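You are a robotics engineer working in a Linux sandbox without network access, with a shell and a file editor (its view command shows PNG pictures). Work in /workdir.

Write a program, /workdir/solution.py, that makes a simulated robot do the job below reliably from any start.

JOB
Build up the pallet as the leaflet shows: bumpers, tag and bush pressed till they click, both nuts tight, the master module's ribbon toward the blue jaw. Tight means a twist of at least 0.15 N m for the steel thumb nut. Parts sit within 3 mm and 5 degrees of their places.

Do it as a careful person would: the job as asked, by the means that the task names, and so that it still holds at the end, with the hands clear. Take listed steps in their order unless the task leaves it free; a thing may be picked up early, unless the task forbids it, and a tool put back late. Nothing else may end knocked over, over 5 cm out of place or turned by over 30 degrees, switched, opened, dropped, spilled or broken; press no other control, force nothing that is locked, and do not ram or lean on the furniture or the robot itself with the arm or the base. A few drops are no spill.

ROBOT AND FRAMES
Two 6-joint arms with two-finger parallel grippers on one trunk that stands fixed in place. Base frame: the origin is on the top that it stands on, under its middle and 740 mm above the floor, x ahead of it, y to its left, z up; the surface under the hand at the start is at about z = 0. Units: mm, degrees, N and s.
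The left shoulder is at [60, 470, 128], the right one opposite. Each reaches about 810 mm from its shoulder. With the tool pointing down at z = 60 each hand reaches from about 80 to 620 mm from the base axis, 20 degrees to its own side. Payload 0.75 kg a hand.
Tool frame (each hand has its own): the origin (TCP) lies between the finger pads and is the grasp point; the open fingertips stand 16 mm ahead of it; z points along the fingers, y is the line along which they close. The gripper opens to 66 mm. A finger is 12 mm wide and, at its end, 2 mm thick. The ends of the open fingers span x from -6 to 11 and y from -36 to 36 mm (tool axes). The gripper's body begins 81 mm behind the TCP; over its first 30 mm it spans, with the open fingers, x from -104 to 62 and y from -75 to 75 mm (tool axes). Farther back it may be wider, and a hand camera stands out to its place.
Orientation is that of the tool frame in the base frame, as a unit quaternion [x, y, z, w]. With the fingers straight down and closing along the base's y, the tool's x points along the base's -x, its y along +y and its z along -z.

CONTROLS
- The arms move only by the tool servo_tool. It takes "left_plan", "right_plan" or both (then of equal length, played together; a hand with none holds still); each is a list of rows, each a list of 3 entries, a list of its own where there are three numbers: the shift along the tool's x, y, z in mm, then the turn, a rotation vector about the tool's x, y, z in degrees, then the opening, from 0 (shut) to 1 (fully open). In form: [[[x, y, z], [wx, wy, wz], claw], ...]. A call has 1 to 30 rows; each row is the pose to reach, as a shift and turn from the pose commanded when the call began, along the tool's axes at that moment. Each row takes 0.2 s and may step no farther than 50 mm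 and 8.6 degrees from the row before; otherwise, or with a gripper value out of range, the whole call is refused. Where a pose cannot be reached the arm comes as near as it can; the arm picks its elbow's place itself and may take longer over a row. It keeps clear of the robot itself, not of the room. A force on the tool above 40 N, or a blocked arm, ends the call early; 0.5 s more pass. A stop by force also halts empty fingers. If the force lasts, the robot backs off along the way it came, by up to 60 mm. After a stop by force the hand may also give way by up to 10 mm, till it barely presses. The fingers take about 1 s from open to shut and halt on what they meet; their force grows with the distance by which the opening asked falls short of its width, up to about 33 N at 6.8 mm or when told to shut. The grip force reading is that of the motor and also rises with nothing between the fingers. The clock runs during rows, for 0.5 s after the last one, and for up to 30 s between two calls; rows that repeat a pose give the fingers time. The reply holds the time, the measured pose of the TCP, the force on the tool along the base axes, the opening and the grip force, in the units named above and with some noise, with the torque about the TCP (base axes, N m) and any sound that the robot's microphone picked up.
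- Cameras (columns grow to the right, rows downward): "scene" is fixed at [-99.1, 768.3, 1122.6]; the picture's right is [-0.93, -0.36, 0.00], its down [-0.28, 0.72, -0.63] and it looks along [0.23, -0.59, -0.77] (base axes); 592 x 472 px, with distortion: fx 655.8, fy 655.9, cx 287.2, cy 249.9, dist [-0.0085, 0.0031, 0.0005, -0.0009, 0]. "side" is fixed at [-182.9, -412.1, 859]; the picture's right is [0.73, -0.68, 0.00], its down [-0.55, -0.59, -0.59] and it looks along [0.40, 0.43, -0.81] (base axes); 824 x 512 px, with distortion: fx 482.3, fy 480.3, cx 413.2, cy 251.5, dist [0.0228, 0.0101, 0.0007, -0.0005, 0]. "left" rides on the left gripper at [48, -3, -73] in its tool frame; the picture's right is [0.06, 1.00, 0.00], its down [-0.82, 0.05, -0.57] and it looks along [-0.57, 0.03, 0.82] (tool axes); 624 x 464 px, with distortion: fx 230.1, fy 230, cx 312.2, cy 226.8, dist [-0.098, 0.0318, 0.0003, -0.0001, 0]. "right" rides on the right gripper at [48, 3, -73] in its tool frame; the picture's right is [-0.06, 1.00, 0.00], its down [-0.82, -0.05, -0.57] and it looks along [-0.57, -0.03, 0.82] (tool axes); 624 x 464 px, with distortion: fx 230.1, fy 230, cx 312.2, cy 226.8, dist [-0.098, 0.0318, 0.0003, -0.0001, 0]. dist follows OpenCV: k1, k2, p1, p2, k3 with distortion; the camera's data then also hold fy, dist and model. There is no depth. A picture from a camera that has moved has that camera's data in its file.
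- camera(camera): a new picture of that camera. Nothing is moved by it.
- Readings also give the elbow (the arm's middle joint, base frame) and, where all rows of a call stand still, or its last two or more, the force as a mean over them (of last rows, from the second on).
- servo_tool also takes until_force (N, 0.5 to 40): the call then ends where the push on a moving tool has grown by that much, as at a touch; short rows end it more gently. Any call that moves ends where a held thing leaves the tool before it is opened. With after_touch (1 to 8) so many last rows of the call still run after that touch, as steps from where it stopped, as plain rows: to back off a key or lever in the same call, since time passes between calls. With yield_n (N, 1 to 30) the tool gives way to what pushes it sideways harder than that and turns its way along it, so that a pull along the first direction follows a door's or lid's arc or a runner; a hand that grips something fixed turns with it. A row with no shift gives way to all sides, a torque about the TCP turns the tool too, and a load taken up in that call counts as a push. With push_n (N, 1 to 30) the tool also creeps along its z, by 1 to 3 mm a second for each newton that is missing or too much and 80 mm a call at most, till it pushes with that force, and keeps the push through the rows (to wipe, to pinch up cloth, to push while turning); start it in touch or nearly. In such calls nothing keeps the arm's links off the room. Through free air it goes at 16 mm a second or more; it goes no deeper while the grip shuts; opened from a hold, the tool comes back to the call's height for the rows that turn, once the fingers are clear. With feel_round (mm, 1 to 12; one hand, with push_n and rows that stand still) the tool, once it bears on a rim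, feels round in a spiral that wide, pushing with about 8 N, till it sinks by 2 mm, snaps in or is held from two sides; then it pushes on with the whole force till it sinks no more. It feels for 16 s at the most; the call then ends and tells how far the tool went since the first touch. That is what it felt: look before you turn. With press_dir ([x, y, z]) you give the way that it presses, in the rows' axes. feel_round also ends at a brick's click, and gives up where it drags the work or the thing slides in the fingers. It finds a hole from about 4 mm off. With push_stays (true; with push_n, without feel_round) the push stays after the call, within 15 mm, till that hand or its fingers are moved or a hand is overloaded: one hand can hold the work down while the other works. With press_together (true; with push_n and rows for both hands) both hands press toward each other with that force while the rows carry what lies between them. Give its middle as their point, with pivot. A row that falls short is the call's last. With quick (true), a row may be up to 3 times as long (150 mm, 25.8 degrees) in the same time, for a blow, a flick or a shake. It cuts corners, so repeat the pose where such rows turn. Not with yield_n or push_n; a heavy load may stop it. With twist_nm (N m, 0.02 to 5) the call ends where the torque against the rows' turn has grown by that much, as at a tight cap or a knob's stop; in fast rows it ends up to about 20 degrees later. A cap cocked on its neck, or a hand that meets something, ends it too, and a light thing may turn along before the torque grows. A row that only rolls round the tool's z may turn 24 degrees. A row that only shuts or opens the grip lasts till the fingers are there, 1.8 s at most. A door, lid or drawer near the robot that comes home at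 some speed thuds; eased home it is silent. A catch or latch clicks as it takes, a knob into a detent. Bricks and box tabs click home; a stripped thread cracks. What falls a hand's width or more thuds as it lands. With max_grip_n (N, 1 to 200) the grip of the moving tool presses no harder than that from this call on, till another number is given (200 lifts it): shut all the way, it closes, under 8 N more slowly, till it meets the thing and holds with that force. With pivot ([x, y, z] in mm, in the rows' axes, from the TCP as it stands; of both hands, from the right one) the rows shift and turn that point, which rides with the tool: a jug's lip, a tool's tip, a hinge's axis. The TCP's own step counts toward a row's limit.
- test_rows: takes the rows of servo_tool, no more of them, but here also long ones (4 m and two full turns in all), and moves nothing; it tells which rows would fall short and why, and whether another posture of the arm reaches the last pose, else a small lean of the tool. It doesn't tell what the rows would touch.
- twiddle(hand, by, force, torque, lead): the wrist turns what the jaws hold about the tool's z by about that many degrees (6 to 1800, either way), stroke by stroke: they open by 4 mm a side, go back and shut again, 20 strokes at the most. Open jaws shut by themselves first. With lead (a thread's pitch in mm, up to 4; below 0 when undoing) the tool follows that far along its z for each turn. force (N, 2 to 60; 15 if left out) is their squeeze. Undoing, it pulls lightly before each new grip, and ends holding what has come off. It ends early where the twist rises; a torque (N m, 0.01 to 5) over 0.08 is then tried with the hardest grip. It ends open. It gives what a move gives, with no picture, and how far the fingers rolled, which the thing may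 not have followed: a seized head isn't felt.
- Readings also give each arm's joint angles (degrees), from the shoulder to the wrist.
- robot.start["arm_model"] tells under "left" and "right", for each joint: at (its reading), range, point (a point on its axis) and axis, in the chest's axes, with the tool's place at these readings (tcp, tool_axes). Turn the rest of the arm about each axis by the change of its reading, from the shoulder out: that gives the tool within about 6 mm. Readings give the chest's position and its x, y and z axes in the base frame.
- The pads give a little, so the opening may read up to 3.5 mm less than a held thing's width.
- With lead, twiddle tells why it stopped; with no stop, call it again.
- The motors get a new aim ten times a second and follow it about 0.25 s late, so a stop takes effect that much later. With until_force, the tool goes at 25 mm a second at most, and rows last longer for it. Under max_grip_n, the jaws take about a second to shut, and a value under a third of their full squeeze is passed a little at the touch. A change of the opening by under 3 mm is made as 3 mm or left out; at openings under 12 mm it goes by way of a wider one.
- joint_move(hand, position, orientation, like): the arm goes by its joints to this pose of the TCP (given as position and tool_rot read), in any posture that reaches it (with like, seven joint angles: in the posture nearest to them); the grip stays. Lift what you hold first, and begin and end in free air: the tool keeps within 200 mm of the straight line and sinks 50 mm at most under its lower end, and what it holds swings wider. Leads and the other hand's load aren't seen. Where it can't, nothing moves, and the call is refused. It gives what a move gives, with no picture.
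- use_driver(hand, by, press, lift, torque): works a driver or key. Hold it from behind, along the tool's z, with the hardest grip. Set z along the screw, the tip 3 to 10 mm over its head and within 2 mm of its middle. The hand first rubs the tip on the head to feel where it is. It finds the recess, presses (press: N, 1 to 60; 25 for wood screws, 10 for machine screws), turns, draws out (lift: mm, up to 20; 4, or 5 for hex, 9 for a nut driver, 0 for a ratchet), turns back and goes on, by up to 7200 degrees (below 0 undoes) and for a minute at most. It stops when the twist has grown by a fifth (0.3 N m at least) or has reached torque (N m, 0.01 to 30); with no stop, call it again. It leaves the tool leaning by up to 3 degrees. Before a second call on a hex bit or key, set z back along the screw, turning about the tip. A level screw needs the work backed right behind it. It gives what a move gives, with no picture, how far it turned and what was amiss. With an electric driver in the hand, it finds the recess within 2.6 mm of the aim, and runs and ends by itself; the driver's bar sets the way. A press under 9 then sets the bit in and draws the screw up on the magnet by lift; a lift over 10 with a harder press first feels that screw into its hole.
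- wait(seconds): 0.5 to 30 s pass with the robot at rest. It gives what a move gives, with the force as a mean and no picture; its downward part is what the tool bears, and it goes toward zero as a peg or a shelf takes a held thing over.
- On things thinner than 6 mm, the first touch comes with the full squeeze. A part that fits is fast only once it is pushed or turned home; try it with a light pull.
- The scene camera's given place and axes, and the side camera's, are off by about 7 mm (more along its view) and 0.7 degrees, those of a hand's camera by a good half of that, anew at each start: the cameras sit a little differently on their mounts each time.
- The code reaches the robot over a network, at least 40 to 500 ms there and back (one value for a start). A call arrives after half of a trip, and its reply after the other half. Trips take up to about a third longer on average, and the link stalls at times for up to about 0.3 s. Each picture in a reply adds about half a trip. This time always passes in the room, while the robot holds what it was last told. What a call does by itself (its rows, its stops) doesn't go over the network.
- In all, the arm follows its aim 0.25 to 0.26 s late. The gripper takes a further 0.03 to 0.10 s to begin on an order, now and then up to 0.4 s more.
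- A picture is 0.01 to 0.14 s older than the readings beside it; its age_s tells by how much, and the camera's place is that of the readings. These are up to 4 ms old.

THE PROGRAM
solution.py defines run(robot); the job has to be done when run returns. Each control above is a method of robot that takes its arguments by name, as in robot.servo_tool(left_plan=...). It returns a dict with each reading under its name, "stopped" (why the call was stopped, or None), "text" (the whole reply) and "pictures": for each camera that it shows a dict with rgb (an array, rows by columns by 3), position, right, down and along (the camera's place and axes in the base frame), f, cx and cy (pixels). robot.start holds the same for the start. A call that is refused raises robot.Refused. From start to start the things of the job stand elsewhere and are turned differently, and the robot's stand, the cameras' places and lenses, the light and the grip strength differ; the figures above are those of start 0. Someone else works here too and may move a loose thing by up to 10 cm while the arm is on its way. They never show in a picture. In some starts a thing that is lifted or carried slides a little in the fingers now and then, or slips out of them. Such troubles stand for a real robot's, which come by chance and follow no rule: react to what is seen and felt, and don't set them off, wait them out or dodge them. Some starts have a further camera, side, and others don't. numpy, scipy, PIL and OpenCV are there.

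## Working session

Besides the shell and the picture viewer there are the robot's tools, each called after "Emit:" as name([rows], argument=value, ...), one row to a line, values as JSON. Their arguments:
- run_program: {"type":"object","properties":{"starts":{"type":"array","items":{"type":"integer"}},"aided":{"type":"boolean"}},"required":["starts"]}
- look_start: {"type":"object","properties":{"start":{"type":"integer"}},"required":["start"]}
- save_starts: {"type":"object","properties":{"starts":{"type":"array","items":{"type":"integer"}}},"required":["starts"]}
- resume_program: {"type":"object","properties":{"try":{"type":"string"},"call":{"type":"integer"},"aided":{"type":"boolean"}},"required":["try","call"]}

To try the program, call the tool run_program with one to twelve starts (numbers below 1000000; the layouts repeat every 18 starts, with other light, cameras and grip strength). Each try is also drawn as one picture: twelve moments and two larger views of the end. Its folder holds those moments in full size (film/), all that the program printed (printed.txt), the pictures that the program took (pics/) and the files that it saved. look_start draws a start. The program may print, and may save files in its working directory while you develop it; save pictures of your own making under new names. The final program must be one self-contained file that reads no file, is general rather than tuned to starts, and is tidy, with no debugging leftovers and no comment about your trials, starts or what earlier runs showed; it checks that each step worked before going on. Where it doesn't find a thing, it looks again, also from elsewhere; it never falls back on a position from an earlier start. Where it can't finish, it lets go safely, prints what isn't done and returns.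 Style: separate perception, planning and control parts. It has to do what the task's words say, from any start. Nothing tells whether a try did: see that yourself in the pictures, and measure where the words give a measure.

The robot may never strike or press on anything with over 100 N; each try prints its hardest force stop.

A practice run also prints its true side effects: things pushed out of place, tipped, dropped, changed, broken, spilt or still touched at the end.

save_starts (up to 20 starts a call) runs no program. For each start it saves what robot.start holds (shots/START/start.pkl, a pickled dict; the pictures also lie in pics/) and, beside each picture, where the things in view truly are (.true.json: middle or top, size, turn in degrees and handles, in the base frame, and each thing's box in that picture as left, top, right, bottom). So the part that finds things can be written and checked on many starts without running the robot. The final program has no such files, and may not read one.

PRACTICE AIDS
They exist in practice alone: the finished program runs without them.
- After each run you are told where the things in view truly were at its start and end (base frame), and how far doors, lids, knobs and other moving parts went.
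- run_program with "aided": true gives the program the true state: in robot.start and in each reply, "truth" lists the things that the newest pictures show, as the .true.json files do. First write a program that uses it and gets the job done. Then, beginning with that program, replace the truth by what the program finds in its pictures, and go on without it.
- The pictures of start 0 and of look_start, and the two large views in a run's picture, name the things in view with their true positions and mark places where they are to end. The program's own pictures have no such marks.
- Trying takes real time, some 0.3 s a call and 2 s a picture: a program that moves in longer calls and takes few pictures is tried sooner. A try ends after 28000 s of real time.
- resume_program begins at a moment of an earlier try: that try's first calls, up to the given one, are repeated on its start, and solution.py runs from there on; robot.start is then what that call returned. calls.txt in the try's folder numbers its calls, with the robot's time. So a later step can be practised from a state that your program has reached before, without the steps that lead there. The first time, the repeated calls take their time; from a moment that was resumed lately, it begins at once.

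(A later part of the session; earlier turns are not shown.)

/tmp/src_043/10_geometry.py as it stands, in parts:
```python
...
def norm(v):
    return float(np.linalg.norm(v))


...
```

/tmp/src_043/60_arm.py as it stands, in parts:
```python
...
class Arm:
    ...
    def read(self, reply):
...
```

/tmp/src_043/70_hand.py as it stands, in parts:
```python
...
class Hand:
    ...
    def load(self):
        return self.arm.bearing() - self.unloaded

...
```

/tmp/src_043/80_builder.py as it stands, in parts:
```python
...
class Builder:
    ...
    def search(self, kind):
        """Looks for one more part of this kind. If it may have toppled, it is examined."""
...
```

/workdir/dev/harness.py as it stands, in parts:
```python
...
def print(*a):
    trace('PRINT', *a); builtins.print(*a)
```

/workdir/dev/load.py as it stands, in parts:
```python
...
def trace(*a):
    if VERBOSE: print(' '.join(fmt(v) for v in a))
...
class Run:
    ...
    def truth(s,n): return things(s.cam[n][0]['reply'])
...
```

Emit:
run_program(starts=[210,208,120,121,122,123,124,125,126,127,128,129], aided=true)

```text
start 210: the program ran to its end; ended at 1053 s after 675 calls; force stops 0; side effects: none; picture: runs/045_start210/film.png
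truly, at the start (base frame, mm): switch target middle [312.0, -215.0, 10.0], turned -28.0 degrees; spacer pillar middle [243.0, 369.0, 14.0], turned -85.0 degrees; spacer pillar middle [235.0, -361.0, 14.0], turned -118.0 degrees; nest plate middle [312.0, 305.0, 13.0], turned -85.0 degrees; nest insert middle [364.0, -259.0, 11.0], turned -118.0 degrees; jaw block middle [332.0, -321.0, 15.0], turned -118.0 degrees; master module middle [301.0, -381.0, 18.0], turned 62.0 degrees; lens sleeve middle [254.0, 240.0, 16.0], turned -85.0 degrees; corner bumper middle [179.0, 364.0, 11.0], turned -85.0 degrees; corner bumper middle [178.0, -331.0, 11.0], turned -118.0 degrees; corner bumper middle [183.0, 306.0, 11.0], turned -85.0 degrees; corner bumper middle [205.0, -280.0, 11.0], turned -118.0 degrees; steel thumb nut middle [248.0, 309.0, 12.0], turned -85.0 degrees; steel thumb nut middle [263.0, -308.0, 12.0], turned -118.0 degrees; data tag middle [189.0, 244.0, 11.0], turned -85.0 degrees; sleeve bush middle [233.0, -225.0, 11.0], turned -118.0 degrees
truly, at the end (base frame, mm): switch target middle [213.0, -24.0, 20.0], turned -90.0 degrees; spacer pillar middle [271.0, 60.0, 24.0], turned -84.0 degrees; spacer pillar middle [271.0, -56.0, 24.0], turned -117.0 degrees; nest plate middle [271.0, 2.0, 42.0], turned -89.0 degrees; nest insert middle [271.0, 14.0, 49.0], turned -89.0 degrees; jaw block middle [272.0, -17.0, 52.0], turned -89.0 degrees; master module middle [271.0, 13.0, 66.0], turned -89.0 degrees; lens sleeve middle [328.0, 2.0, 29.0], turned -83.0 degrees; corner bumper middle [204.0, 67.0, 21.0], turned 110.0 degrees; corner bumper middle [337.0, -64.0, 21.0], turned 168.0 degrees; corner bumper middle [336.0, 68.0, 21.0], turned -85.0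 degrees; corner bumper middle [205.0, -65.0, 21.0], turned -102.0 degrees; steel thumb nut middle [270.0, 60.0, 49.0], turned -110.0 degrees; steel thumb nut middle [271.0, -56.0, 49.0], turned -140.0 degrees; data tag middle [212.0, 28.0, 21.0], turned -85.0 degrees; sleeve bush middle [329.0, 2.0, 21.0], turned -117.0 degrees
The pallet is built up.

start 208: the program ran to its end; ended at 1242 s after 824 calls; force stops 0; side effects: none; picture: runs/045_start208/film.png
truly, at the start (base frame, mm): switch target middle [271.0, -140.0, 10.0], turned -11.0 degrees; spacer pillar middle [278.0, 423.0, 14.0], turned -97.0 degrees; spacer pillar middle [238.0, -302.0, 14.0], turned -101.0 degrees; nest plate middle [332.0, 346.0, 13.0], turned -97.0 degrees; nest insert middle [333.0, -168.0, 11.0], turned -101.0 degrees; jaw block middle [320.0, -237.0, 15.0], turned -101.0 degrees; master module middle [306.0, -302.0, 18.0], turned 79.0 degrees; lens sleeve middle [262.0, 294.0, 16.0], turned -97.0 degrees; corner bumper middle [214.0, 431.0, 11.0], turned -97.0 degrees; corner bumper middle [174.0, -289.0, 11.0], turned -101.0 degrees; corner bumper middle [206.0, 373.0, 11.0], turned -97.0 degrees; corner bumper middle [186.0, -232.0, 11.0], turned -101.0 degrees; steel thumb nut middle [271.0, 363.0, 12.0], turned -97.0 degrees; steel thumb nut middle [250.0, -243.0, 12.0], turned -101.0 degrees; data tag middle [199.0, 312.0, 11.0], turned -97.0 degrees; sleeve bush middle [198.0, -171.0, 11.0], turned -101.0 degrees
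truly, at the end (base frame, mm): switch target middle [165.0, 22.0, 20.0], turned -89.0 degrees; spacer pillar middle [224.0, -8.0, 24.0], turned -96.0 degrees; spacer pillar middle [221.0, 107.0, 24.0], turned -114.0 degrees; nest plate middle [222.0, 50.0, 42.0], turned -88.0 degrees; nest insert middle [221.0, 61.0, 49.0], turned -88.0 degrees; jaw block middle [223.0, 30.0, 52.0], turned -88.0 degrees; master module middle [221.0, 61.0, 66.0], turned -88.0 degrees; lens sleeve middle [280.0, 51.0, 29.0], turned -96.0 degrees; corner bumper middle [286.0, 117.0, 21.0], turned -51.0 degrees; corner bumper middle [158.0, -19.0, 21.0], turned -131.0 degrees; corner bumper middle [154.0, 113.0, 21.0], turned 39.0 degrees; corner bumper middle [290.0, -15.0, 21.0], turned -100.0 degrees; steel thumb nut middle [224.0, -9.0, 49.0], turned -126.0 degrees; steel thumb nut middle [220.0, 107.0, 49.0], turned -62.0 degrees; data tag middle [163.0, 73.0, 21.0], turned -110.0 degrees; sleeve bush middle [280.0, 51.0, 21.0], turned -100.0 degrees
Trying again: the steel thumb nut isn't where it was seen
The pallet is built up.

start 120: the program ran to its end; ended at 1060 s after 686 calls; force stops 0; side effects: none; picture: runs/045_start120/film.png
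truly, at the start (base frame, mm): switch target middle [312.0, -215.0, 10.0], turned -28.0 degrees; spacer pillar middle [243.0, 369.0, 14.0], turned -85.0 degrees; spacer pillar middle [235.0, -361.0, 14.0], turned -118.0 degrees; nest plate middle [312.0, 305.0, 13.0], turned -85.0 degrees; nest insert middle [364.0, -259.0, 11.0], turned -118.0 degrees; jaw block middle [332.0, -321.0, 15.0], turned -118.0 degrees; master module middle [301.0, -381.0, 18.0], turned 62.0 degrees; lens sleeve middle [254.0, 240.0, 16.0], turned -85.0 degrees; corner bumper middle [179.0, 364.0, 11.0], turned -85.0 degrees; corner bumper middle [178.0, -331.0, 11.0], turned -118.0 degrees; corner bumper middle [183.0, 306.0, 11.0], turned -85.0 degrees; corner bumper middle [205.0, -280.0, 11.0], turned -118.0 degrees; steel thumb nut middle [248.0, 309.0, 12.0], turned -85.0 degrees; steel thumb nut middle [263.0, -308.0, 12.0], turned -118.0 degrees; data tag middle [189.0, 244.0, 11.0], turned -85.0 degrees; sleeve bush middle [233.0, -225.0, 11.0], turned -118.0 degrees
truly, at the end (base frame, mm): switch target middle [215.0, -26.0, 20.0], turned -89.0 degrees; spacer pillar middle [272.0, 57.0, 24.0], turned -84.0 degrees; spacer pillar middle [273.0, -58.0, 24.0], turned -116.0 degrees; nest plate middle [273.0, 0.0, 42.0], turned -89.0 degrees; nest insert middle [272.0, 12.0, 49.0], turned -89.0 degrees; jaw block middle [273.0, -19.0, 52.0], turned -89.0 degrees; master module middle [272.0, 13.0, 66.0], turned -90.0 degrees; lens sleeve middle [330.0, 0.0, 29.0], turned -84.0 degrees; corner bumper middle [338.0, 66.0, 21.0], turned -9.0 degrees; corner bumper middle [339.0, -66.0, 21.0], turned 168.0 degrees; corner bumper middle [206.0, 65.0, 21.0], turned 6.0 degrees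; corner bumper middle [207.0, -67.0, 21.0], turned -102.0 degrees; steel thumb nut middle [272.0, 58.0, 49.0], turned -107.0 degrees; steel thumb nut middle [273.0, -58.0, 49.0], turned -153.0 degrees; data tag middle [214.0, 25.0, 21.0], turned -85.0 degrees; sleeve bush middle [330.0, 0.0, 21.0], turned -118.0 degrees
Trying again: the corner bumper isn't where it was seen
The pallet is built up.

start 121: the program ran to its end; ended at 995 s after 660 calls; force stops 0; side effects: none; picture: runs/045_start121/film.png
truly, at the start (base frame, mm): switch target middle [154.0, -146.0, 10.0], turned 0.0 degrees; spacer pillar middle [240.0, 345.0, 14.0], turned -77.0 degrees; spacer pillar middle [154.0, -311.0, 14.0], turned -90.0 degrees; nest plate middle [317.0, 291.0, 13.0], turned -77.0 degrees; nest insert middle [221.0, -160.0, 11.0], turned -90.0 degrees; jaw block middle [221.0, -230.0, 15.0], turned -90.0 degrees; master module middle [221.0, -297.0, 18.0], turned 90.0 degrees; lens sleeve middle [269.0, 219.0, 16.0], turned -77.0 degrees; corner bumper middle [177.0, 331.0, 11.0], turned -77.0 degrees; corner bumper middle [89.0, -311.0, 11.0], turned -90.0 degrees; corner bumper middle [189.0, 275.0, 11.0], turned -77.0 degrees; corner bumper middle [89.0, -253.0, 11.0], turned -90.0 degrees; steel thumb nut middle [253.0, 287.0, 12.0], turned -77.0 degrees; steel thumb nut middle [154.0, -251.0, 12.0], turned -90.0 degrees; data tag middle [203.0, 214.0, 11.0], turned -77.0 degrees; sleeve bush middle [89.0, -191.0, 11.0], turned -90.0 degrees
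truly, at the end (base frame, mm): switch target middle [164.0, -25.0, 20.0], turned -89.0 degrees; spacer pillar middle [221.0, 59.0, 24.0], turned -78.0 degrees; spacer pillar middle [222.0, -57.0, 24.0], turned -180.0 degrees; nest plate middle [221.0, 2.0, 42.0], turned -90.0 degrees; nest insert middle [222.0, 14.0, 49.0], turned -89.0 degrees; jaw block middle [222.0, -17.0, 52.0], turned -90.0 degrees; master module middle [221.0, 15.0, 66.0], turned -89.0 degrees; lens sleeve middle [279.0, 1.0, 29.0], turned -77.0 degrees; corner bumper middle [287.0, 68.0, 21.0], turned -2.0 degrees; corner bumper middle [288.0, -64.0, 21.0], turned -99.0 degrees; corner bumper middle [155.0, 66.0, 21.0], turned -107.0 degrees; corner bumper middle [156.0, -66.0, 21.0], turned -89.0 degrees; steel thumb nut middle [221.0, 59.0, 49.0], turned -101.0 degrees; steel thumb nut middle [222.0, -57.0, 49.0], turned -114.0 degrees; data tag middle [163.0, 26.0, 21.0], turned -92.0 degrees; sleeve bush middle [280.0, 2.0, 21.0], turned -89.0 degrees
Trying again: the corner bumper isn't where it was seen
The pallet is built up.

start 122: the program ran to its end; ended at 1192 s after 762 calls; force stops 0; side effects: none; picture: runs/045_start122/film.png
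truly, at the start (base frame, mm): switch target middle [255.0, -123.0, 10.0], turned -31.0 degrees; spacer pillar middle [277.0, 466.0, 14.0], turned -97.0 degrees; spacer pillar middle [171.0, -265.0, 14.0], turned -121.0 degrees; nest plate middle [330.0, 389.0, 13.0], turned -97.0 degrees; nest insert middle [305.0, -170.0, 11.0], turned -121.0 degrees; jaw block middle [269.0, -230.0, 15.0], turned -121.0 degrees; master module middle [235.0, -288.0, 18.0], turned 59.0 degrees; lens sleeve middle [260.0, 337.0, 16.0], turned -97.0 degrees; corner bumper middle [212.0, 474.0, 11.0], turned -97.0 degrees; corner bumper middle [115.0, -232.0, 11.0], turned -121.0 degrees; corner bumper middle [205.0, 417.0, 11.0], turned -97.0 degrees; corner bumper middle [145.0, -182.0, 11.0], turned -121.0 degrees; steel thumb nut middle [269.0, 406.0, 12.0], turned -97.0 degrees; steel thumb nut middle [202.0, -213.0, 12.0], turned -121.0 degrees; data tag middle [197.0, 355.0, 11.0], turned -97.0 degrees; sleeve bush middle [176.0, -129.0, 11.0], turned -121.0 degrees
truly, at the end (base frame, mm): switch target middle [212.0, 80.0, 20.0], turned -92.0 degrees; spacer pillar middle [273.0, 161.0, 24.0], turned -100.0 degrees; spacer pillar middle [268.0, 46.0, 24.0], turned -122.0 degrees; nest plate middle [270.0, 103.0, 42.0], turned -92.0 degrees; nest insert middle [271.0, 115.0, 49.0], turned 88.0 degrees; jaw block middle [270.0, 84.0, 52.0], turned 88.0 degrees; master module middle [271.0, 114.0, 66.0], turned -92.0 degrees; lens sleeve middle [329.0, 101.0, 29.0], turned -101.0 degrees; corner bumper middle [339.0, 167.0, 21.0], turned -54.0 degrees; corner bumper middle [207.0, 172.0, 21.0], turned -32.0 degrees; corner bumper middle [334.0, 35.0, 21.0], turned -115.0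 degrees; corner bumper middle [203.0, 40.0, 21.0], turned -107.0 degrees; steel thumb nut middle [273.0, 161.0, 49.0], turned -126.0 degrees; steel thumb nut middle [269.0, 46.0, 49.0], turned -160.0 degrees; data tag middle [214.0, 132.0, 21.0], turned 141.0 degrees; sleeve bush middle [329.0, 101.0, 21.0], turned -108.0 degrees
The pallet is built up.

start 123: the program ran to its end; ended at 1137 s after 778 calls; force stops 0; side effects: none; picture: runs/045_start123/film.png
truly, at the start (base frame, mm): switch target middle [249.0, -308.0, 10.0], turned 19.0 degrees; spacer pillar middle [197.0, 246.0, 14.0], turned -69.0 degrees; spacer pillar middle [301.0, -465.0, 14.0], turned -71.0 degrees; nest plate middle [281.0, 203.0, 13.0], turned -69.0 degrees; nest insert middle [317.0, -301.0, 11.0], turned -71.0 degrees; jaw block middle [339.0, -368.0, 15.0], turned -71.0 degrees; master module middle [361.0, -431.0, 18.0], turned 109.0 degrees; lens sleeve middle [244.0, 125.0, 16.0], turned -69.0 degrees; corner bumper middle [136.0, 223.0, 11.0], turned -69.0 degrees; corner bumper middle [240.0, -485.0, 11.0], turned -71.0 degrees; corner bumper middle [157.0, 169.0, 11.0], turned -69.0 degrees; corner bumper middle [221.0, -430.0, 11.0], turned -71.0 degrees; steel thumb nut middle [219.0, 190.0, 12.0], turned -69.0 degrees; steel thumb nut middle [282.0, -408.0, 12.0], turned -71.0 degrees; data tag middle [179.0, 111.0, 11.0], turned -69.0 degrees; sleeve bush middle [201.0, -372.0, 11.0], turned -71.0 degrees
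truly, at the end (base frame, mm): switch target middle [215.0, -130.0, 20.0], turned -90.0 degrees; spacer pillar middle [273.0, -46.0, 24.0], turned -68.0 degrees; spacer pillar middle [273.0, -162.0, 24.0], turned -73.0 degrees; nest plate middle [273.0, -104.0, 42.0], turned -89.0 degrees; nest insert middle [273.0, -92.0, 49.0], turned -89.0 degrees; jaw block middle [274.0, -123.0, 52.0], turned -89.0 degrees; master module middle [274.0, -91.0, 66.0], turned -89.0 degrees; lens sleeve middle [331.0, -103.0, 29.0], turned -160.0 degrees; corner bumper middle [206.0, -39.0, 21.0], turned -84.0 degrees; corner bumper middle [340.0, -169.0, 21.0], turned -71.0 degrees; corner bumper middle [338.0, -37.0, 21.0], turned -82.0 degrees; corner bumper middle [208.0, -171.0, 21.0], turned 138.0 degrees; steel thumb nut middle [272.0, -46.0, 49.0], turned -88.0 degrees; steel thumb nut middle [274.0, -162.0, 49.0], turned -94.0 degrees; data tag middle [215.0, -79.0, 21.0], turned -69.0 degrees; sleeve bush middle [331.0, -104.0, 21.0], turned -86.0 degrees
The pallet is built up.

start 124: the program ran to its end; ended at 1207 s after 726 calls; force stops 0; side effects: none; picture: runs/045_start124/film.png
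truly, at the start (base frame, mm): switch target middle [286.0, -202.0, 10.0], turned -2.0 degrees; spacer pillar middle [216.0, 290.0, 14.0], turned -115.0 degrees; spacer pillar middle [281.0, -367.0, 14.0], turned -92.0 degrees; nest plate middle [244.0, 200.0, 13.0], turned -115.0 degrees; nest insert middle [352.0, -218.0, 11.0], turned -92.0 degrees; jaw block middle [351.0, -288.0, 15.0], turned -92.0 degrees; master module middle [349.0, -355.0, 18.0], turned 88.0 degrees; lens sleeve middle [161.0, 172.0, 16.0], turned -115.0 degrees; corner bumper middle [157.0, 317.0, 11.0], turned -115.0 degrees; corner bumper middle [216.0, -365.0, 11.0], turned -92.0 degrees; corner bumper middle [132.0, 265.0, 11.0], turned -115.0 degrees; corner bumper middle [218.0, -307.0, 11.0], turned -92.0 degrees; steel thumb nut middle [191.0, 236.0, 12.0], turned -115.0 degrees; steel thumb nut middle [283.0, -307.0, 12.0], turned -92.0 degrees; data tag middle [106.0, 208.0, 11.0], turned -115.0 degrees; sleeve bush middle [220.0, -245.0, 11.0], turned -92.0 degrees
truly, at the end (base frame, mm): switch target middle [163.0, -81.0, 20.0], turned -89.0 degrees; spacer pillar middle [221.0, -112.0, 24.0], turned 3.0 degrees; spacer pillar middle [221.0, 3.0, 24.0], turned -91.0 degrees; nest plate middle [221.0, -55.0, 42.0], turned -90.0 degrees; nest insert middle [222.0, -43.0, 49.0], turned -90.0 degrees; jaw block middle [222.0, -74.0, 52.0], turned -90.0 degrees; master module middle [222.0, -43.0, 66.0], turned -90.0 degrees; lens sleeve middle [279.0, -55.0, 29.0], turned -113.0 degrees; corner bumper middle [287.0, 11.0, 21.0], turned -40.0 degrees; corner bumper middle [287.0, -121.0, 21.0], turned -121.0 degrees; corner bumper middle [155.0, 11.0, 21.0], turned -148.0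 degrees; corner bumper middle [155.0, -121.0, 21.0], turned -62.0 degrees; steel thumb nut middle [221.0, -113.0, 49.0], turned -5.0 degrees; steel thumb nut middle [221.0, 3.0, 49.0], turned -114.0 degrees; data tag middle [163.0, -29.0, 21.0], turned -115.0 degrees; sleeve bush middle [279.0, -55.0, 21.0], turned -92.0 degrees
The pallet is built up.

start 125: the program ran to its end; ended at 1873 s after 847 calls; force stops 0; side effects: none; picture: runs/045_start125/film.png
truly, at the start (base frame, mm): switch target middle [152.0, -156.0, 10.0], turned 20.0 degrees; spacer pillar middle [324.0, 420.0, 14.0], turned -118.0 degrees; spacer pillar middle [208.0, -311.0, 14.0], turned -70.0 degrees; nest plate middle [346.0, 328.0, 13.0], turned -118.0 degrees; nest insert middle [220.0, -148.0, 11.0], turned -70.0 degrees; jaw block middle [244.0, -213.0, 15.0], turned -70.0 degrees; master module middle [267.0, -276.0, 18.0], turned 110.0 degrees; lens sleeve middle [262.0, 305.0, 16.0], turned -118.0 degrees; corner bumper middle [267.0, 451.0, 11.0], turned -118.0 degrees; corner bumper middle [147.0, -334.0, 11.0], turned -70.0 degrees; corner bumper middle [239.0, 400.0, 11.0], turned -118.0 degrees; corner bumper middle [128.0, -279.0, 11.0], turned -70.0 degrees; steel thumb nut middle [296.0, 367.0, 12.0], turned -118.0 degrees; steel thumb nut middle [188.0, -255.0, 12.0], turned -70.0 degrees; data tag middle [210.0, 345.0, 11.0], turned -118.0 degrees; sleeve bush middle [106.0, -221.0, 11.0], turned -70.0 degrees
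truly, at the end (base frame, mm): switch target middle [216.0, 25.0, 20.0], turned 91.0 degrees; spacer pillar middle [272.0, 110.0, 24.0], turned -116.0 degrees; spacer pillar middle [275.0, -5.0, 24.0], turned -50.0 degrees; nest plate middle [274.0, 52.0, 42.0], turned -88.0 degrees; nest insert middle [220.0, -148.0, 11.0], turned -70.0 degrees; jaw block middle [244.0, -213.0, 15.0], turned -70.0 degrees; master module middle [267.0, -276.0, 18.0], turned 110.0 degrees; lens sleeve middle [262.0, 305.0, 16.0], turned -118.0 degrees; corner bumper middle [210.0, -15.0, 21.0], turned -118.0 degrees; corner bumper middle [206.0, 117.0, 21.0], turned -158.0 degrees; corner bumper middle [338.0, 121.0, 21.0], turned -117.0 degrees; corner bumper middle [342.0, -11.0, 21.0], turned -67.0 degrees; steel thumb nut middle [272.0, 111.0, 49.0], turned -139.0 degrees; steel thumb nut middle [206.0, -316.0, 17.0], turned -148.0 degrees; data tag middle [215.0, 77.0, 21.0], turned 153.0 degrees; sleeve bush middle [332.0, 54.0, 21.0], turned 17.0 degrees
Trying again: the corner bumper at (66, 66) doesn't click
Trying again: the sleeve bush isn't where it was seen
Trying again: the sleeve bush slipped out of the fingers
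Trying again: the steel thumb nut slipped out of the fingers
Giving up: a steel thumb nut is missing
Not done: steel thumb nut at (58, 0), nest insert at (-11.75, 0), jaw block at (19.25, 0), master module at (-11.75, 0), lens sleeve at (0, 58)

start 126: the program ran to its end; ended at 627 s after 449 calls; force stops 4, the hardest at 40 N; side effects: none; picture: runs/045_start126/film.png
truly, at the start (base frame, mm): switch target middle [201.0, -188.0, 10.0], turned 17.0 degrees; spacer pillar middle [269.0, 376.0, 14.0], turned -70.0 degrees; spacer pillar middle [249.0, -346.0, 14.0], turned -73.0 degrees; nest plate middle [352.0, 331.0, 13.0], turned -70.0 degrees; nest insert middle [269.0, -183.0, 11.0], turned -73.0 degrees; jaw block middle [290.0, -249.0, 15.0], turned -73.0 degrees; master module middle [310.0, -313.0, 18.0], turned 107.0 degrees; lens sleeve middle [313.0, 254.0, 16.0], turned -70.0 degrees; corner bumper middle [208.0, 354.0, 11.0], turned -70.0 degrees; corner bumper middle [187.0, -365.0, 11.0], turned -73.0 degrees; corner bumper middle [228.0, 299.0, 11.0], turned -70.0 degrees; corner bumper middle [170.0, -309.0, 11.0], turned -73.0 degrees; steel thumb nut middle [289.0, 320.0, 12.0], turned -70.0 degrees; steel thumb nut middle [232.0, -288.0, 12.0], turned -73.0 degrees; data tag middle [249.0, 241.0, 11.0], turned -70.0 degrees; sleeve bush middle [152.0, -250.0, 11.0], turned -73.0 degrees
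truly, at the end (base frame, mm): switch target middle [230.0, -31.0, 20.0], turned 88.0 degrees; spacer pillar middle [269.0, 376.0, 14.0], turned -70.0 degrees; spacer pillar middle [249.0, -346.0, 14.0], turned -73.0 degrees; nest plate middle [352.0, 331.0, 13.0], turned -70.0 degrees; nest insert middle [269.0, -183.0, 11.0], turned -73.0 degrees; jaw block middle [290.0, -249.0, 15.0], turned -73.0 degrees; master module middle [310.0, -313.0, 18.0], turned 107.0 degrees; lens sleeve middle [313.0, 254.0, 16.0], turned -70.0 degrees; corner bumper middle [357.0, 57.0, 21.0], turned -44.0 degrees; corner bumper middle [221.0, -71.0, 21.0], turned 119.0 degrees; corner bumper middle [226.0, 61.0, 21.0], turned -104.0 degrees; corner bumper middle [353.0, -75.0, 21.0], turned -125.0 degrees; steel thumb nut middle [289.0, 320.0, 12.0], turned -70.0 degrees; steel thumb nut middle [232.0, -288.0, 12.0], turned -73.0 degrees; data tag middle [232.0, 21.0, 21.0], turned -88.0 degrees; sleeve bush middle [320.0, -137.0, 7.0], turned 129.0 degrees
Trying again: the sleeve bush slipped out of the fingers
Trying again: the sleeve bush at (0, 58) doesn't click
Trying again: the arm was stopped by a force
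Trying again: the sleeve bush at (0, 58) doesn't click
Trying again: the sleeve bush at (0, 58) doesn't click
Trying again: the sleeve bush at (0, 58) doesn't click
Trying again: the sleeve bush at (0, 58) doesn't click
Trying again: the arm was stopped by a force
Trying again: the pallet isn't where it was seen
Trying again: the arm was stopped by a force
Trying again: the sleeve bush at (0, 58) doesn't click
Trying again: the arm was stopped by a force
Trying again: the arm was stopped by a force
Trying again: the pallet isn't where it was seen
Trying again: the sleeve bush at (0, 58) doesn't click
Giving up: too many setbacks
Not done: sleeve bush at (0, 58), spacer pillar at (-58, 0), spacer pillar at (58, 0), nest plate at (0, 0), steel thumb nut at (-58, 0), steel thumb nut at (58, 0), nest insert at (-11.75, 0), jaw block at (19.25, 0), master module at (-11.75, 0), lens sleeve at (0, 58)

start 127: the program ran to its end; ended at 1196 s after 782 calls; force stops 0; side effects: none; picture: runs/045_start127/film.png
truly, at the start (base frame, mm): switch target middle [217.0, -113.0, 10.0], turned 13.0 degrees; spacer pillar middle [289.0, 414.0, 14.0], turned -92.0 degrees; spacer pillar middle [253.0, -274.0, 14.0], turned -77.0 degrees; nest plate middle [350.0, 342.0, 13.0], turned -92.0 degrees; nest insert middle [286.0, -113.0, 11.0], turned -77.0 degrees; jaw block middle [301.0, -182.0, 15.0], turned -77.0 degrees; master module middle [316.0, -247.0, 18.0], turned 103.0 degrees; lens sleeve middle [285.0, 284.0, 16.0], turned -92.0 degrees; corner bumper middle [224.0, 416.0, 11.0], turned -92.0 degrees; corner bumper middle [190.0, -288.0, 11.0], turned -77.0 degrees; corner bumper middle [222.0, 358.0, 11.0], turned -92.0 degrees; corner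 bumper middle [177.0, -232.0, 11.0], turned -77.0 degrees; steel thumb nut middle [287.0, 354.0, 12.0], turned -92.0 degrees; steel thumb nut middle [240.0, -216.0, 12.0], turned -77.0 degrees; data tag middle [220.0, 296.0, 11.0], turned -92.0 degrees; sleeve bush middle [164.0, -171.0, 11.0], turned -77.0 degrees
truly, at the end (base frame, mm): switch target middle [213.0, 79.0, 20.0], turned 89.0 degrees; spacer pillar middle [271.0, 162.0, 24.0], turned -93.0 degrees; spacer pillar middle [270.0, 45.0, 24.0], turned -105.0 degrees; nest plate middle [270.0, 103.0, 42.0], turned -91.0 degrees; nest insert middle [270.0, 115.0, 49.0], turned 89.0 degrees; jaw block middle [270.0, 84.0, 52.0], turned -91.0 degrees; master module middle [158.0, 47.0, 17.0], turned 138.0 degrees; lens sleeve middle [285.0, 284.0, 16.0], turned -92.0 degrees; corner bumper middle [337.0, 169.0, 21.0], turned -45.0 degrees; corner bumper middle [336.0, 37.0, 21.0], turned -82.0 degrees; corner bumper middle [204.0, 38.0, 21.0], turned -107.0 degrees; corner bumper middle [205.0, 170.0, 21.0], turned 23.0 degrees; steel thumb nut middle [271.0, 162.0, 49.0], turned -120.0 degrees; steel thumb nut middle [270.0, 46.0, 49.0], turned -111.0 degrees; data tag middle [213.0, 130.0, 21.0], turned -108.0 degrees; sleeve bush middle [329.0, 103.0, 21.0], turned -76.0 degrees
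Trying again: the master module slipped out of the fingers
Giving up: a master module is missing
Not done: master module at (-11.75, 0), lens sleeve at (0, 58)

start 128: the program ran to its end; ended at 1189 s after 761 calls; force stops 0; side effects: none; picture: runs/045_start128/film.png
truly, at the start (base frame, mm): switch target middle [249.0, -205.0, 10.0], turned 6.0 degrees; spacer pillar middle [165.0, 294.0, 14.0], turned -68.0 degrees; spacer pillar middle [267.0, -369.0, 14.0], turned -84.0 degrees; nest plate middle [250.0, 253.0, 13.0], turned -68.0 degrees; nest insert middle [317.0, -213.0, 11.0], turned -84.0 degrees; jaw block middle [325.0, -282.0, 15.0], turned -84.0 degrees; master module middle [333.0, -349.0, 18.0], turned 96.0 degrees; lens sleeve middle [214.0, 174.0, 16.0], turned -68.0 degrees; corner bumper middle [105.0, 270.0, 11.0], turned -68.0 degrees; corner bumper middle [203.0, -377.0, 11.0], turned -84.0 degrees; corner bumper middle [127.0, 216.0, 11.0], turned -68.0 degrees; corner bumper middle [196.0, -319.0, 11.0], turned -84.0 degrees; steel thumb nut middle [188.0, 239.0, 12.0], turned -68.0 degrees; steel thumb nut middle [261.0, -310.0, 12.0], turned -84.0 degrees; data tag middle [150.0, 159.0, 11.0], turned -68.0 degrees; sleeve bush middle [189.0, -257.0, 11.0], turned -84.0 degrees
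truly, at the end (base frame, mm): switch target middle [165.0, -78.0, 20.0], turned 88.0 degrees; spacer pillar middle [222.0, -111.0, 24.0], turned 124.0 degrees; spacer pillar middle [225.0, 4.0, 24.0], turned -78.0 degrees; nest plate middle [223.0, -53.0, 42.0], turned -91.0 degrees; nest insert middle [224.0, -41.0, 49.0], turned -91.0 degrees; jaw block middle [223.0, -72.0, 52.0], turned -91.0 degrees; master module middle [224.0, -40.0, 66.0], turned -91.0 degrees; lens sleeve middle [281.0, -55.0, 29.0], turned -70.0 degrees; corner bumper middle [159.0, 14.0, 21.0], turned -69.0 degrees; corner bumper middle [156.0, -118.0, 21.0], turned 141.0 degrees; corner bumper middle [291.0, 12.0, 21.0], turned -69.0 degrees; corner bumper middle [288.0, -120.0, 21.0], turned -84.0 degrees; steel thumb nut middle [222.0, -111.0, 49.0], turned 32.0 degrees; steel thumb nut middle [225.0, 5.0, 49.0], turned -106.0 degrees; data tag middle [166.0, -26.0, 21.0], turned -70.0 degrees; sleeve bush middle [281.0, -54.0, 21.0], turned -77.0 degrees
The pallet is built up.

start 129: the program ran to its end; ended at 1287 s after 805 calls; force stops 0; side effects: none; picture: runs/045_start129/film.png
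truly, at the start (base frame, mm): switch target middle [239.0, -94.0, 10.0], turned 7.0 degrees; spacer pillar middle [331.0, 481.0, 14.0], turned -102.0 degrees; spacer pillar middle [257.0, -258.0, 14.0], turned -83.0 degrees; nest plate middle [379.0, 400.0, 13.0], turned -102.0 degrees; nest insert middle [307.0, -101.0, 11.0], turned -83.0 degrees; jaw block middle [315.0, -171.0, 15.0], turned -83.0 degrees; master module middle [323.0, -238.0, 18.0], turned 97.0 degrees; lens sleeve middle [305.0, 354.0, 16.0], turned -102.0 degrees; corner bumper middle [268.0, 494.0, 11.0], turned -102.0 degrees; corner bumper middle [193.0, -266.0, 11.0], turned -83.0 degrees; corner bumper middle [256.0, 437.0, 11.0], turned -102.0 degrees; corner bumper middle [186.0, -208.0, 11.0], turned -83.0 degrees; steel thumb nut middle [319.0, 422.0, 12.0], turned -102.0 degrees; steel thumb nut middle [251.0, -199.0, 12.0], turned -83.0 degrees; data tag middle [244.0, 377.0, 11.0], turned -102.0 degrees; sleeve bush middle [179.0, -146.0, 11.0], turned -83.0 degrees
truly, at the end (base frame, mm): switch target middle [211.0, 80.0, 20.0], turned 89.0 degrees; spacer pillar middle [270.0, 163.0, 24.0], turned -105.0 degrees; spacer pillar middle [268.0, 47.0, 24.0], turned -88.0 degrees; nest plate middle [269.0, 104.0, 42.0], turned -91.0 degrees; nest insert middle [268.0, 116.0, 49.0], turned -91.0 degrees; jaw block middle [268.0, 85.0, 52.0], turned -91.0 degrees; master module middle [268.0, 116.0, 66.0], turned -91.0 degrees; lens sleeve middle [326.0, 103.0, 29.0], turned -104.0 degrees; corner bumper middle [204.0, 172.0, 21.0], turned -103.0 degrees; corner bumper middle [202.0, 40.0, 21.0], turned -55.0 degrees; corner bumper middle [333.0, 37.0, 21.0], turned -103.0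 degrees; corner bumper middle [336.0, 169.0, 21.0], turned 6.0 degrees; steel thumb nut middle [270.0, 163.0, 49.0], turned -129.0 degrees; steel thumb nut middle [268.0, 47.0, 49.0], turned -108.0 degrees; data tag middle [211.0, 132.0, 21.0], turned -73.0 degrees; sleeve bush middle [327.0, 104.0, 21.0], turned -73.0 degrees
The pallet is built up.
```

```bash
cd /workdir; cp dev/final_043.py solution.py; grep -n "=====.*bush" runs/045_start126/trace.txt | head -3; awk '/=====.*sleeve bush/{f=1} f' runs/045_start126/trace.txt | grep -v "  low\|  press" | cut -c1-230 | head -70
```

```text
173:232 ===== right sleeve bush at (0, 58) [147.8 -248.8 2.0] 11.08
199:278 ===== right sleeve bush at (0, 58) [243.4 -96.6 1.0] 16.20
223:309 ===== right finish sleeve bush at (0, 58)
232 ===== right sleeve bush at (0, 58) [147.8 -248.8 2.0] 11.08
237 again sleeve bush 0.65 95 [-0.4 -1.2 0.2 -0.8 1.1 -0.0]
239 again sleeve bush 0.61 135 [-0.0 0.3 0.9 -0.7 -0.4 -0.0]
242 closed 20.40 [1.1 -1.0 1.1 0.2 0.0 -0.1]
244 REPLY servo_tool {'stopped': 'stopped in row 8 (right hand): the held thing left the tool; the commanded pose is now the measured one'}
244 PRINT Trying again: the sleeve bush slipped out of the fingers
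244 STATE
246 found 
248 found 
251 found 
253 found 
255 found 
257 found 
259 found 
261 found 
263 found 
265 found 
267 found 
269 found 
271 found 
273 found 
276 found 
278 found ((e bush 0.50))
278 STATE
278 ===== right sleeve bush at (0, 58) [243.4 -96.6 1.0] 16.20
281 again sleeve bush 0.45 90 [1.0 1.9 -4.9 -0.8 0.7 -0.0]
283 again sleeve bush 0.41 135 [-0.3 -0.4 1.4 0.2 1.8 0.0]
286 closed 20.60 [0.4 0.4 0.2 0.1 0.2 -0.1]
290 held (0.48 0.50) 127 [-0.3 0.0 2.3 -0.0 0.1 -0.0]
293 still 0.49 0.48
303 seated e bush [0.0 0.9 1.5]
309 at seat ((0.42 88 [0.3 0.6 -0.7 -2.0 -2.4 0.0]) (0.50 110 [-0.4 -3.4 12.0 13.6 1.8 0.0]))
309 TRUTH [0.5 2.1] (13.00 32.00) 172 6.00
309 STATE
309 ===== right finish sleeve bush at (0, 58)
323 pushed [0.5 1.0 0.5] 34.62 None
324 PRINT Trying again: the sleeve bush at (0, 58) doesn't click
324 STATE
324 ===== right finish sleeve bush at (0, 58)
338 pushed [-0.4 -0.6 0.4] 34.49 None
339 REPLY servo_tool {'stopped': 'stopped in row 2 (right hand): the force on the tool passed its limit at 40 N (the readings are from after the stop); the commanded pose is now the measured one'}
339 PRINT Trying again: the arm was stopped by a force
339 STATE
339 ===== right finish sleeve bush at (0, 58)
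357 pushed [-0.0 4.8 -5.9] 27.48 None
358 PRINT Trying again: the sleeve bush at (0, 58) doesn't click
358 STATE
358 ===== right finish sleeve bush at (0, 58)
361 pallet right 0.65 167 5.96
376 pushed [4.9 9.3 -5.5] 27.14 None
377 PRINT Trying again: the sleeve bush at (0, 58) doesn't click
377 STATE
377 ===== right finish sleeve bush at (0, 58)
387 pushed [2.3 6.2 -5.7] 33.91 None
388 PRINT Trying again: the sleeve bush at (0, 58) doesn't click
388 STATE
388 ===== right finish sleeve bush at (0, 58)
397 pushed [-0.2 -0.1 -13.5] 34.12 None
398 PRINT Trying again: the sleeve bush at (0, 58) doesn't click
398 STATE
398 ===== right finish sleeve bush at (0, 58)
400 REPLY servo_tool {'stopped': 'stopped in row 3 (right hand): the arm was blocked (hand on something outside); the commanded pose is now the measured one'}
400 PRINT Trying again: the arm was stopped by a force
400 STATE
400 ===== right finish sleeve bush at (0, 58)
403 pallet right 0.11 155 4.47
403 pallet right 0.17 162 2.82
403 PRINT Trying again: the pallet isn't where it was seen
403 STATE
405 REPLY servo_tool {'stopped': 'stopped in row 4 (right hand): the force on the tool passed its limit at 40 N (the readings are from after the stop); the commanded pose is now the measured one'}
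```

```bash
cd /workdir; awk '/=====.*module/{f=1} f' runs/045_start127/trace.txt | grep -v "  low\|  press\| found $" | cut -c1-230 | head -30; echo; grep -B12 -A40 "nut slipped" runs/045_start125/trace.txt | grep -v "  low\|  press\| found $" | cut -c1-200; cat dev/calls.py; cat dev/peek.py
```

```text
465 seated  plate [-0.2 -0.6 -0.0]
470 at seat ((0.94 268 [0.4 -0.0 -0.0 0.4 0.1 0.3]) (0.94 268 [0.5 -0.0 -0.1 0.4 0.1 0.3]))
470 TRUTH [0.3 0.9] (34.00 51.00) 0 -89.00
470 STATE
470 ===== right steel thumb nut at (58, 0) [187.1 -256.5 -2.3] 12.99
473 again steel thumb nut 0.68 80 [-0.5 -1.9 1.8 -0.6 -0.0 0.0]
475 again steel thumb nut 0.58 110 [-0.3 0.1 0.6 0.1 0.4 -0.0]
478 closed 24.80 [-0.7 -0.6 -0.1 0.1 -0.1 -0.3]
479 REPLY servo_tool {'stopped': 'stopped in row 5 (right hand): the held thing left the tool; the commanded pose is now the measured one'}
479 PRINT Trying again: the steel thumb nut slipped out of the fingers
479 STATE
487 identify [146.9 -265.6 3.0] 179.26 -0.00 (89 89 87) (0.82 0.74 0.76) 41.87
487   bores 0.17
487 STATE
487 ===== left steel thumb nut at (-58, 0) [296.2 364.1 6.3] 14.00
490 again steel thumb nut 0.62 81 [-1.3 3.5 -5.6 0.3 0.9 -0.0]
492 again steel thumb nut 0.51 116 [0.8 -1.1 2.2 -1.1 -1.1 -0.0]
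495 closed 25.00 [0.7 -0.2 0.2 0.4 0.2 0.1]
498 held (0.65 0.66) 128 [0.5 -0.1 1.1 -0.6 0.6 0.0]
501 still 0.65 0.65
507 seated mb nut [-0.2 0.0 2.3]
508 rolled [-0.1 -0.0 2.0]
513 at seat ((0.50 101 [0.1 -0.4 6.8 1.7 0.7 -0.0]) (0.52 101 [0.2 -0.6 7.4 2.0 0.9 -0.0]))
513 TRUTH [0.2 0.8] (48.00 63.00) 0 -178.00
513 STATE
513 ===== left finish steel thumb nut at (-58, 0)
516   centre [0.7 -1.2 0.3]
517   centre [-0.2 0.3 -2.6]
518   centre [-0.6 1.0 -4.2]
519   centre [-2.0 3.3 -4.4]
522 stroke False 318.34 0.00 24.60 4.92 [-0.4 -0.3 3.2]
526   centre [1.0 0.4 2.0]
527   centre [0.1 -0.2 1.4]
529 stroke False 318.94 0.00 25.00 4.03 [-1.4 0.6 1.0]
533   centre [0.0 1.0 -1.8]
534   centre [-0.2 -0.4 -0.0]
536 stroke False 318.81 0.00 24.10 3.14 [0.1 -0.6 0.0]
540   centre [-0.2 -0.9 1.2]
541   centre [-0.3 -0.5 0.2]
543 stroke False 318.38 0.00 24.80 2.26 [-0.6 0.5 0.4]
547   centre [-1.6 0.3 -0.4]
exec(open('/workdir/dev/load.py').read())
R=Run(sys.argv[1]); lo,hi=int(sys.argv[2]),int(sys.argv[3]); b=R.builder(lo); z0=None
cams=[k for k in R.cam if k<=lo]; b.calibration.values=R.cam[max(cams)][0]['cal'].copy()
for e in R.log:
    if lo<=e['n']<=hi and e['call']=='servo_tool':
        side='left' if 'left_plan' in e['args'] else 'right'; arm=b.hands[side].arm; arm.read(e['reply']); rows=e['args'][side+'_plan']
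        if z0 is None: z0=arm.tool[:3,3].copy()
        print(e['n'],len(rows),fmt(np.array(rows[-1][0])),'%.2f'%rows[-1][2],{k:v for k,v in e['args'].items() if 'plan' not in k} or '','at',fmt(arm.tool[:3,3]-z0),'bear %.0f'%arm.bearing(),'F',fmt(arm.force),'w',arm.width,e['reply'].get('heard') or '',(e['reply']['stopped'] or '')[:30])
exec(open('/workdir/dev/load.py').read())
ims=[];lab=[]; x0,y0,x1,y1=map(int,sys.argv[3].split(','))
for a in sys.argv[4:]:
    d,ns=a.split(':'); R=Run(d)
    for n in ns.split(','):
        n=min(R.cam,key=lambda k:abs(k-int(n))); ims.append(zoom(R.rgb(n)[y0:y1,x0:x1].copy(),float(sys.argv[2]))); lab.append(d[-4:]+':'+str(n))
grid(ims,int(sys.argv[1]),'/tmp/a.png',lab)
```

```bash
cd /workdir; grep -n -B3 -A25 "=====.*nut at (58, 0) \|=====.*relay" runs/045_start125/trace.txt | sed -n '/^[0-9]*[-:]5[6-9][0-9] \|^[0-9]*[-:]6[0-9][0-9] /p' | cut -c1-200 | head -40; tail -25 runs/045_start125/trace.txt | cut -c1-200; echo ------; grep -B10 -A6 "module slipped" runs/045_start127/trace.txt | cut -c1-200; cat > /tmp/t11.py <<'E'
exec(open('/workdir/dev/load.py').read())
for d,name in (('045_start125','steel thumb nut'),('045_start126','sleeve bush'),('045_start127','master module')):
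    R=Run(d); last=None
    for n in sorted(R.cam):
        s=[(tuple(t['centre']),t['tilt'],t['yaw'],t['foot_top_z']) for t in R.truth(n) if t['name']==name and t['centre'][1]<60 and t['foot_top_z'][0]<20]
        if s and s!=last: print(d,n,s); last=s
E
OMP_NUM_THREADS=1 python3 /tmp/t11.py | cut -c1-200
```

```text
427-577 at seat ((0.64 103 [0.8 0.2 0.4 -0.8 -2.2 -0.0]) (0.65 103 [1.1 0.1 0.8 -1.1 -3.0 -0.0]))
428-577 TRUTH [0.2 1.4] (42.00 57.00) 0 -139.00
429-577 STATE
430:577 ===== right (relay [209.7 -319.4]) [146.9 -265.6 4.2] 105.27
431-582 again steel thumb nut 0.75 85 [-0.7 0.3 -0.2 0.1 0.2 0.0]
432-584 again steel thumb nut 0.69 112 [0.2 -0.3 0.2 0.0 0.1 0.0]
433-585   low [-1.8 -0.3 2.5 -0.2] 0.00 0.38 
434-586   low [0.2 -0.2 -0.2 0.3] -1.60 0.19 
435-587 closed 24.60 [0.2 0.3 0.3 0.3 -0.1 -0.2]
436-591 held (0.69 0.69) 121 [-0.2 0.0 0.1 -0.6 1.2 0.0]
437-592   low [1.2 -0.0 7.1 -0.2] 0.00 0.17 
438-593   low [-0.1 0.8 4.2 0.1] 0.40 -0.18 
439-594   low [-0.2 0.7 1.6 0.1] 0.53 -0.33 
440-595   low [0.0 -0.6 -0.7 0.1] -0.14 -0.41 
441-595   low [0.0 -0.6 17.3 0.1] -0.14 -0.41 
442-596   low [-1.4 0.1 15.2 0.2] 3.34 0.02 
443-597   low [-1.2 0.3 15.1 0.0] 5.97 0.71 
444-600 STATE
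445-603 identify [205.0 -317.9 3.0] 89.64 121.98 (76) (0.59) 21.93
446-603   bores False
447-609 identify [204.0 -317.5 3.0] 90.32 122.73 (98 88 84) (0.51 0.54 0.57) 21.28
448-609   bores 0.88
449-609 identify [211.1 -334.3 3.0] 64.03 -72.28 (96 100 84) (0.52 0.52 0.18) 11.28
450-609   bores 0.90
451-612 identify [204.6 -318.6 3.0] 89.19 122.33 (75) (0.62) 23.67
452-612   bores False
453-612 identify [204.5 -318.8 3.0] 89.08 122.46 (75) (0.62) 24.05
454-612   bores False
455-617 identify [216.4 235.1 3.0] 87.16 -117.55 (73) (0.50) 14.89
811 identify [273.2 -192.7 3.0] 99.80 -164.84 (93 103 101) (0.25 0.52 0.51) 13.27
811   bores True
811 identify [256.8 -96.7 3.0] 90.82 -160.01 (87) (0.51) 18.38
811   bores False
817 identify [262.2 -103.6 3.0] 84.55 -160.29 (91 86 85) (0.51 0.52 0.50) 18.45
817   bores True
823 identify [307.1 -322.1 3.0] 91.79 109.53 (94) (0.53) 21.48
823   bores False
829 identify [296.0 -308.0 3.0] 66.79 18.91 (102 93 96) (0.48 0.39 0.49) 15.22
829   bores True
829 identify [302.4 -323.7 3.0] 91.80 109.57 (96) (0.52) 21.59
829   bores False
831 identify [205.2 -318.5 3.0] 89.60 119.47 (92) (0.50) 18.29
831   bores False
833 identify [205.0 -319.0 3.0] 90.01 118.97 (85) (0.51) 18.25
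833   bores False
837 identify [154.4 -445.6 3.0] 91.84 -0.02 (92) (0.51) 19.36
837   bores False
837 identify [111.5 -370.9 3.0] 93.90 19.65 (77) (0.56) 20.26
837   bores False
839 identify [152.9 -493.5 3.0] 90.19 -0.05 (92) (0.51) 18.95
839   bores False
846 on pallet steel thumb nut 
846 PRINT Giving up: a steel thumb nut is missing
847 PRINT Not done: steel thumb nut at (58, 0), nest insert at (-11.75, 0), jaw block at (19.25, 0), master module at (-11.75, 0), lens sleeve at (0, 58)
------
669 at seat ((0.91 89 [0.3 0.0 0.2 0.7 -0.4 -0.1]) (0.91 89 [0.5 0.1 0.2 0.8 -0.8 -0.2]))
669 TRUTH [0.5 1.4] (42.00 63.00) 0 -91.00
669 STATE
669 ===== right (relay [158.0 48.0]) [312.7 -248.4 4.6] 21.00
672 again master module 0.75 178 [-1.0 -0.9 0.4 -1.5 0.6 -0.7]
674 again master module 0.74 199 [0.6 -0.2 -0.8 -0.1 0.3 0.0]
675   low [0.7 0.9 2.8 -0.2] 0.00 5.72 
676   low [0.0 0.3 0.4 -0.2] 0.30 5.79 
677   low [-0.4 -0.4 -0.4 -0.2] -0.32 6.01 
678 closed 20.80 [0.5 0.2 0.8 -0.0 -0.1 0.1]
681 PRINT Trying again: the master module slipped out of the fingers
681 STATE
684 found 
686 found 
689 found 
691 found 
693 found 
045_start125 3 [((188.0, -255.0, 12.0), 0, -70.0, [4.0, 19.0])]
045_start125 481 [((148.0, -263.0, 12.0), 180, -99.0, [4.0, 19.0])]
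045_start125 603 [((206.0, -316.0, 17.0), 90, -148.0, [1.0, 33.0])]
045_start126 3 [((152.0, -250.0, 11.0), 0, -73.0, [4.0, 18.0])]
045_start126 246 [((247.0, -95.0, 7.0), 180, 97.0, [0.0, 14.0])]
045_start126 309 [((333.0, 0.0, 22.0), 172, 6.0, [13.0, 32.0])]
045_start126 327 [((334.0, 0.0, 21.0), 180, 4.0, [14.0, 28.0])]
045_start126 342 [((333.0, 2.0, 25.0), 93, 0.0, [14.0, 37.0])]
045_start126 361 [((334.0, -19.0, 25.0), 0, -3.0, [18.0, 32.0])]
045_start126 391 [((336.0, -25.0, 24.0), 16, -2.0, [13.0, 34.0])]
045_start126 409 [((331.0, -41.0, 25.0), 90, 80.0, [10.0, 40.0])]
045_start126 424 [((332.0, -41.0, 25.0), 90, 80.0, [10.0, 40.0])]
045_start126 434 [((320.0, -137.0, 7.0), 0, 129.0, [0.0, 14.0])]
045_start127 3 [((316.0, -247.0, 18.0), 0, 103.0, [4.0, 31.0])]
045_start127 684 [((158.0, 47.0, 17.0), 90, 138.0, [0.0, 34.0])]
```

```bash
cd /workdir; cat > /tmp/t12.py <<'E'
import glob,pickle,re,numpy as np,os
def things(r):
    t=r.get('truth') or []
    return t['things'] if isinstance(t,dict) else t
tot=0
for d in sorted(glob.glob('runs/0[2-4][0-9]_*')):
    if not os.path.exists(d+'/log.pkl'): 
        if os.path.exists(d+'/printed.txt'):
            s=[l for l in open(d+'/printed.txt') if 'slipped' in l]
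            if s: print(d,s)
        continue
    L=[l.rstrip() for l in open(d+'/trace.txt') if l[0].isdigit()]
    if not L or int(L[0].split()[0])>60: continue
    tot+=1
    sl=[(int(l.split()[0]),re.search(r'the (.*) slipped',l)[1]) for l in L if 'slipped' in l and 'PRINT' in l]
    if not sl: continue
    log=pickle.load(open(d+'/log.pkl','rb'))
    for n,name in sl:
        before=set(tuple(t['centre']) for e in log if e['n']<n and e['call']=='camera' for t in things(e['reply']) if t['name']==name)
        got=None
        for e in log:
            if e['n']>n and e['call']=='camera':
                c=[t for t in things(e['reply']) if t['name']==name and not any(np.linalg.norm(np.subtract(t['centre'],b))<3 for b in before)]
                if c: got=c[0]; break
        e=[e for e in log if e['n']==n][0]; side='left' if 'left_plan' in e['args'] else 'right'
        print(d[5:],n,name,'hand',np.round(e['reply'].get(side+'_position',[0,0,0])),(e['reply'].get('stopped') or '')[:18],got and (got['centre'],got['tilt']),e['reply'].get('heard'))
print(tot)
E
python3 /tmp/t12.py
```

```text
024_start12 392 steel thumb nut hand [ 263. -312.   92.] stopped in row 5 ( ([259.0, -309.0, 12.0], 0) None
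024_start16 364 nest plate hand [244. 195.  90.] stopped in row 5 ( ([223.0, -49.0, 79.0], 1) None
026_start20 519 steel thumb nut hand [324. -35.  87.] stopped in row 11  ([356.0, 1.0, 13.0], 90) None
026_start27 336 nest plate hand [327. 242.  89.] stopped in row 5 ( ([277.0, 2.0, 76.0], 1) None
028_start29 48 steel thumb nut hand [ 293. -191.   78.] stopped in row 1 ( None None
031_start22 440 steel thumb nut hand [ 269. -388.   71.]  ([272.0, -392.0, 14.0], 37) None
031_start25 410 steel thumb nut hand [302. 288.  66.]  ([309.0, 305.0, 12.0], 0) None
031_start29 520 steel thumb nut hand [326. 368.  76.]  ([320.0, 384.0, 12.0], 0) None
031_start30 381 steel thumb nut hand [275. -97. 100.]  ([196.0, -179.0, 13.0], 90) None
031_start31 393 steel thumb nut hand [216. -82.  97.]  ([245.0, -90.0, 14.0], 122) None
031_start33 372 nest plate hand [277. -92.  88.] stopped in row 7 ( ([252.0, -91.0, 40.0], 48) None
031_start34 427 steel thumb nut hand [ 268. -259.   60.]  ([276.0, -246.0, 12.0], 0) None
034_start46 391 nest plate hand [280. 198.  91.] stopped in row 6 ( ([304.0, 261.0, 15.0], 2) None
038_start37 379 nest plate hand [348. 345.  90.] stopped in row 5 ( ([274.0, 98.0, 79.0], 0) None
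038_start51 676 master module hand [276. -88. 102.]  ([273.0, -95.0, 69.0], 0) None
040_start65 281 sleeve bush hand [ 207. -153.   68.] stopped in row 4 ( ([158.0, 56.0, 32.0], 1) None
045_start125 284 sleeve bush hand [ 196. -202.   72.] stopped in row 4 ( ([201.0, -202.0, 11.0], 0) None
045_start125 479 steel thumb nut hand [ 187. -259.   95.] stopped in row 5 ( ([148.0, -263.0, 12.0], 180) None
045_start126 244 sleeve bush hand [275. -76.  89.] stopped in row 8 ( ([247.0, -95.0, 7.0], 180) None
045_start127 681 master module hand [158.  50.  47.]  ([158.0, 47.0, 17.0], 90) None
107
```

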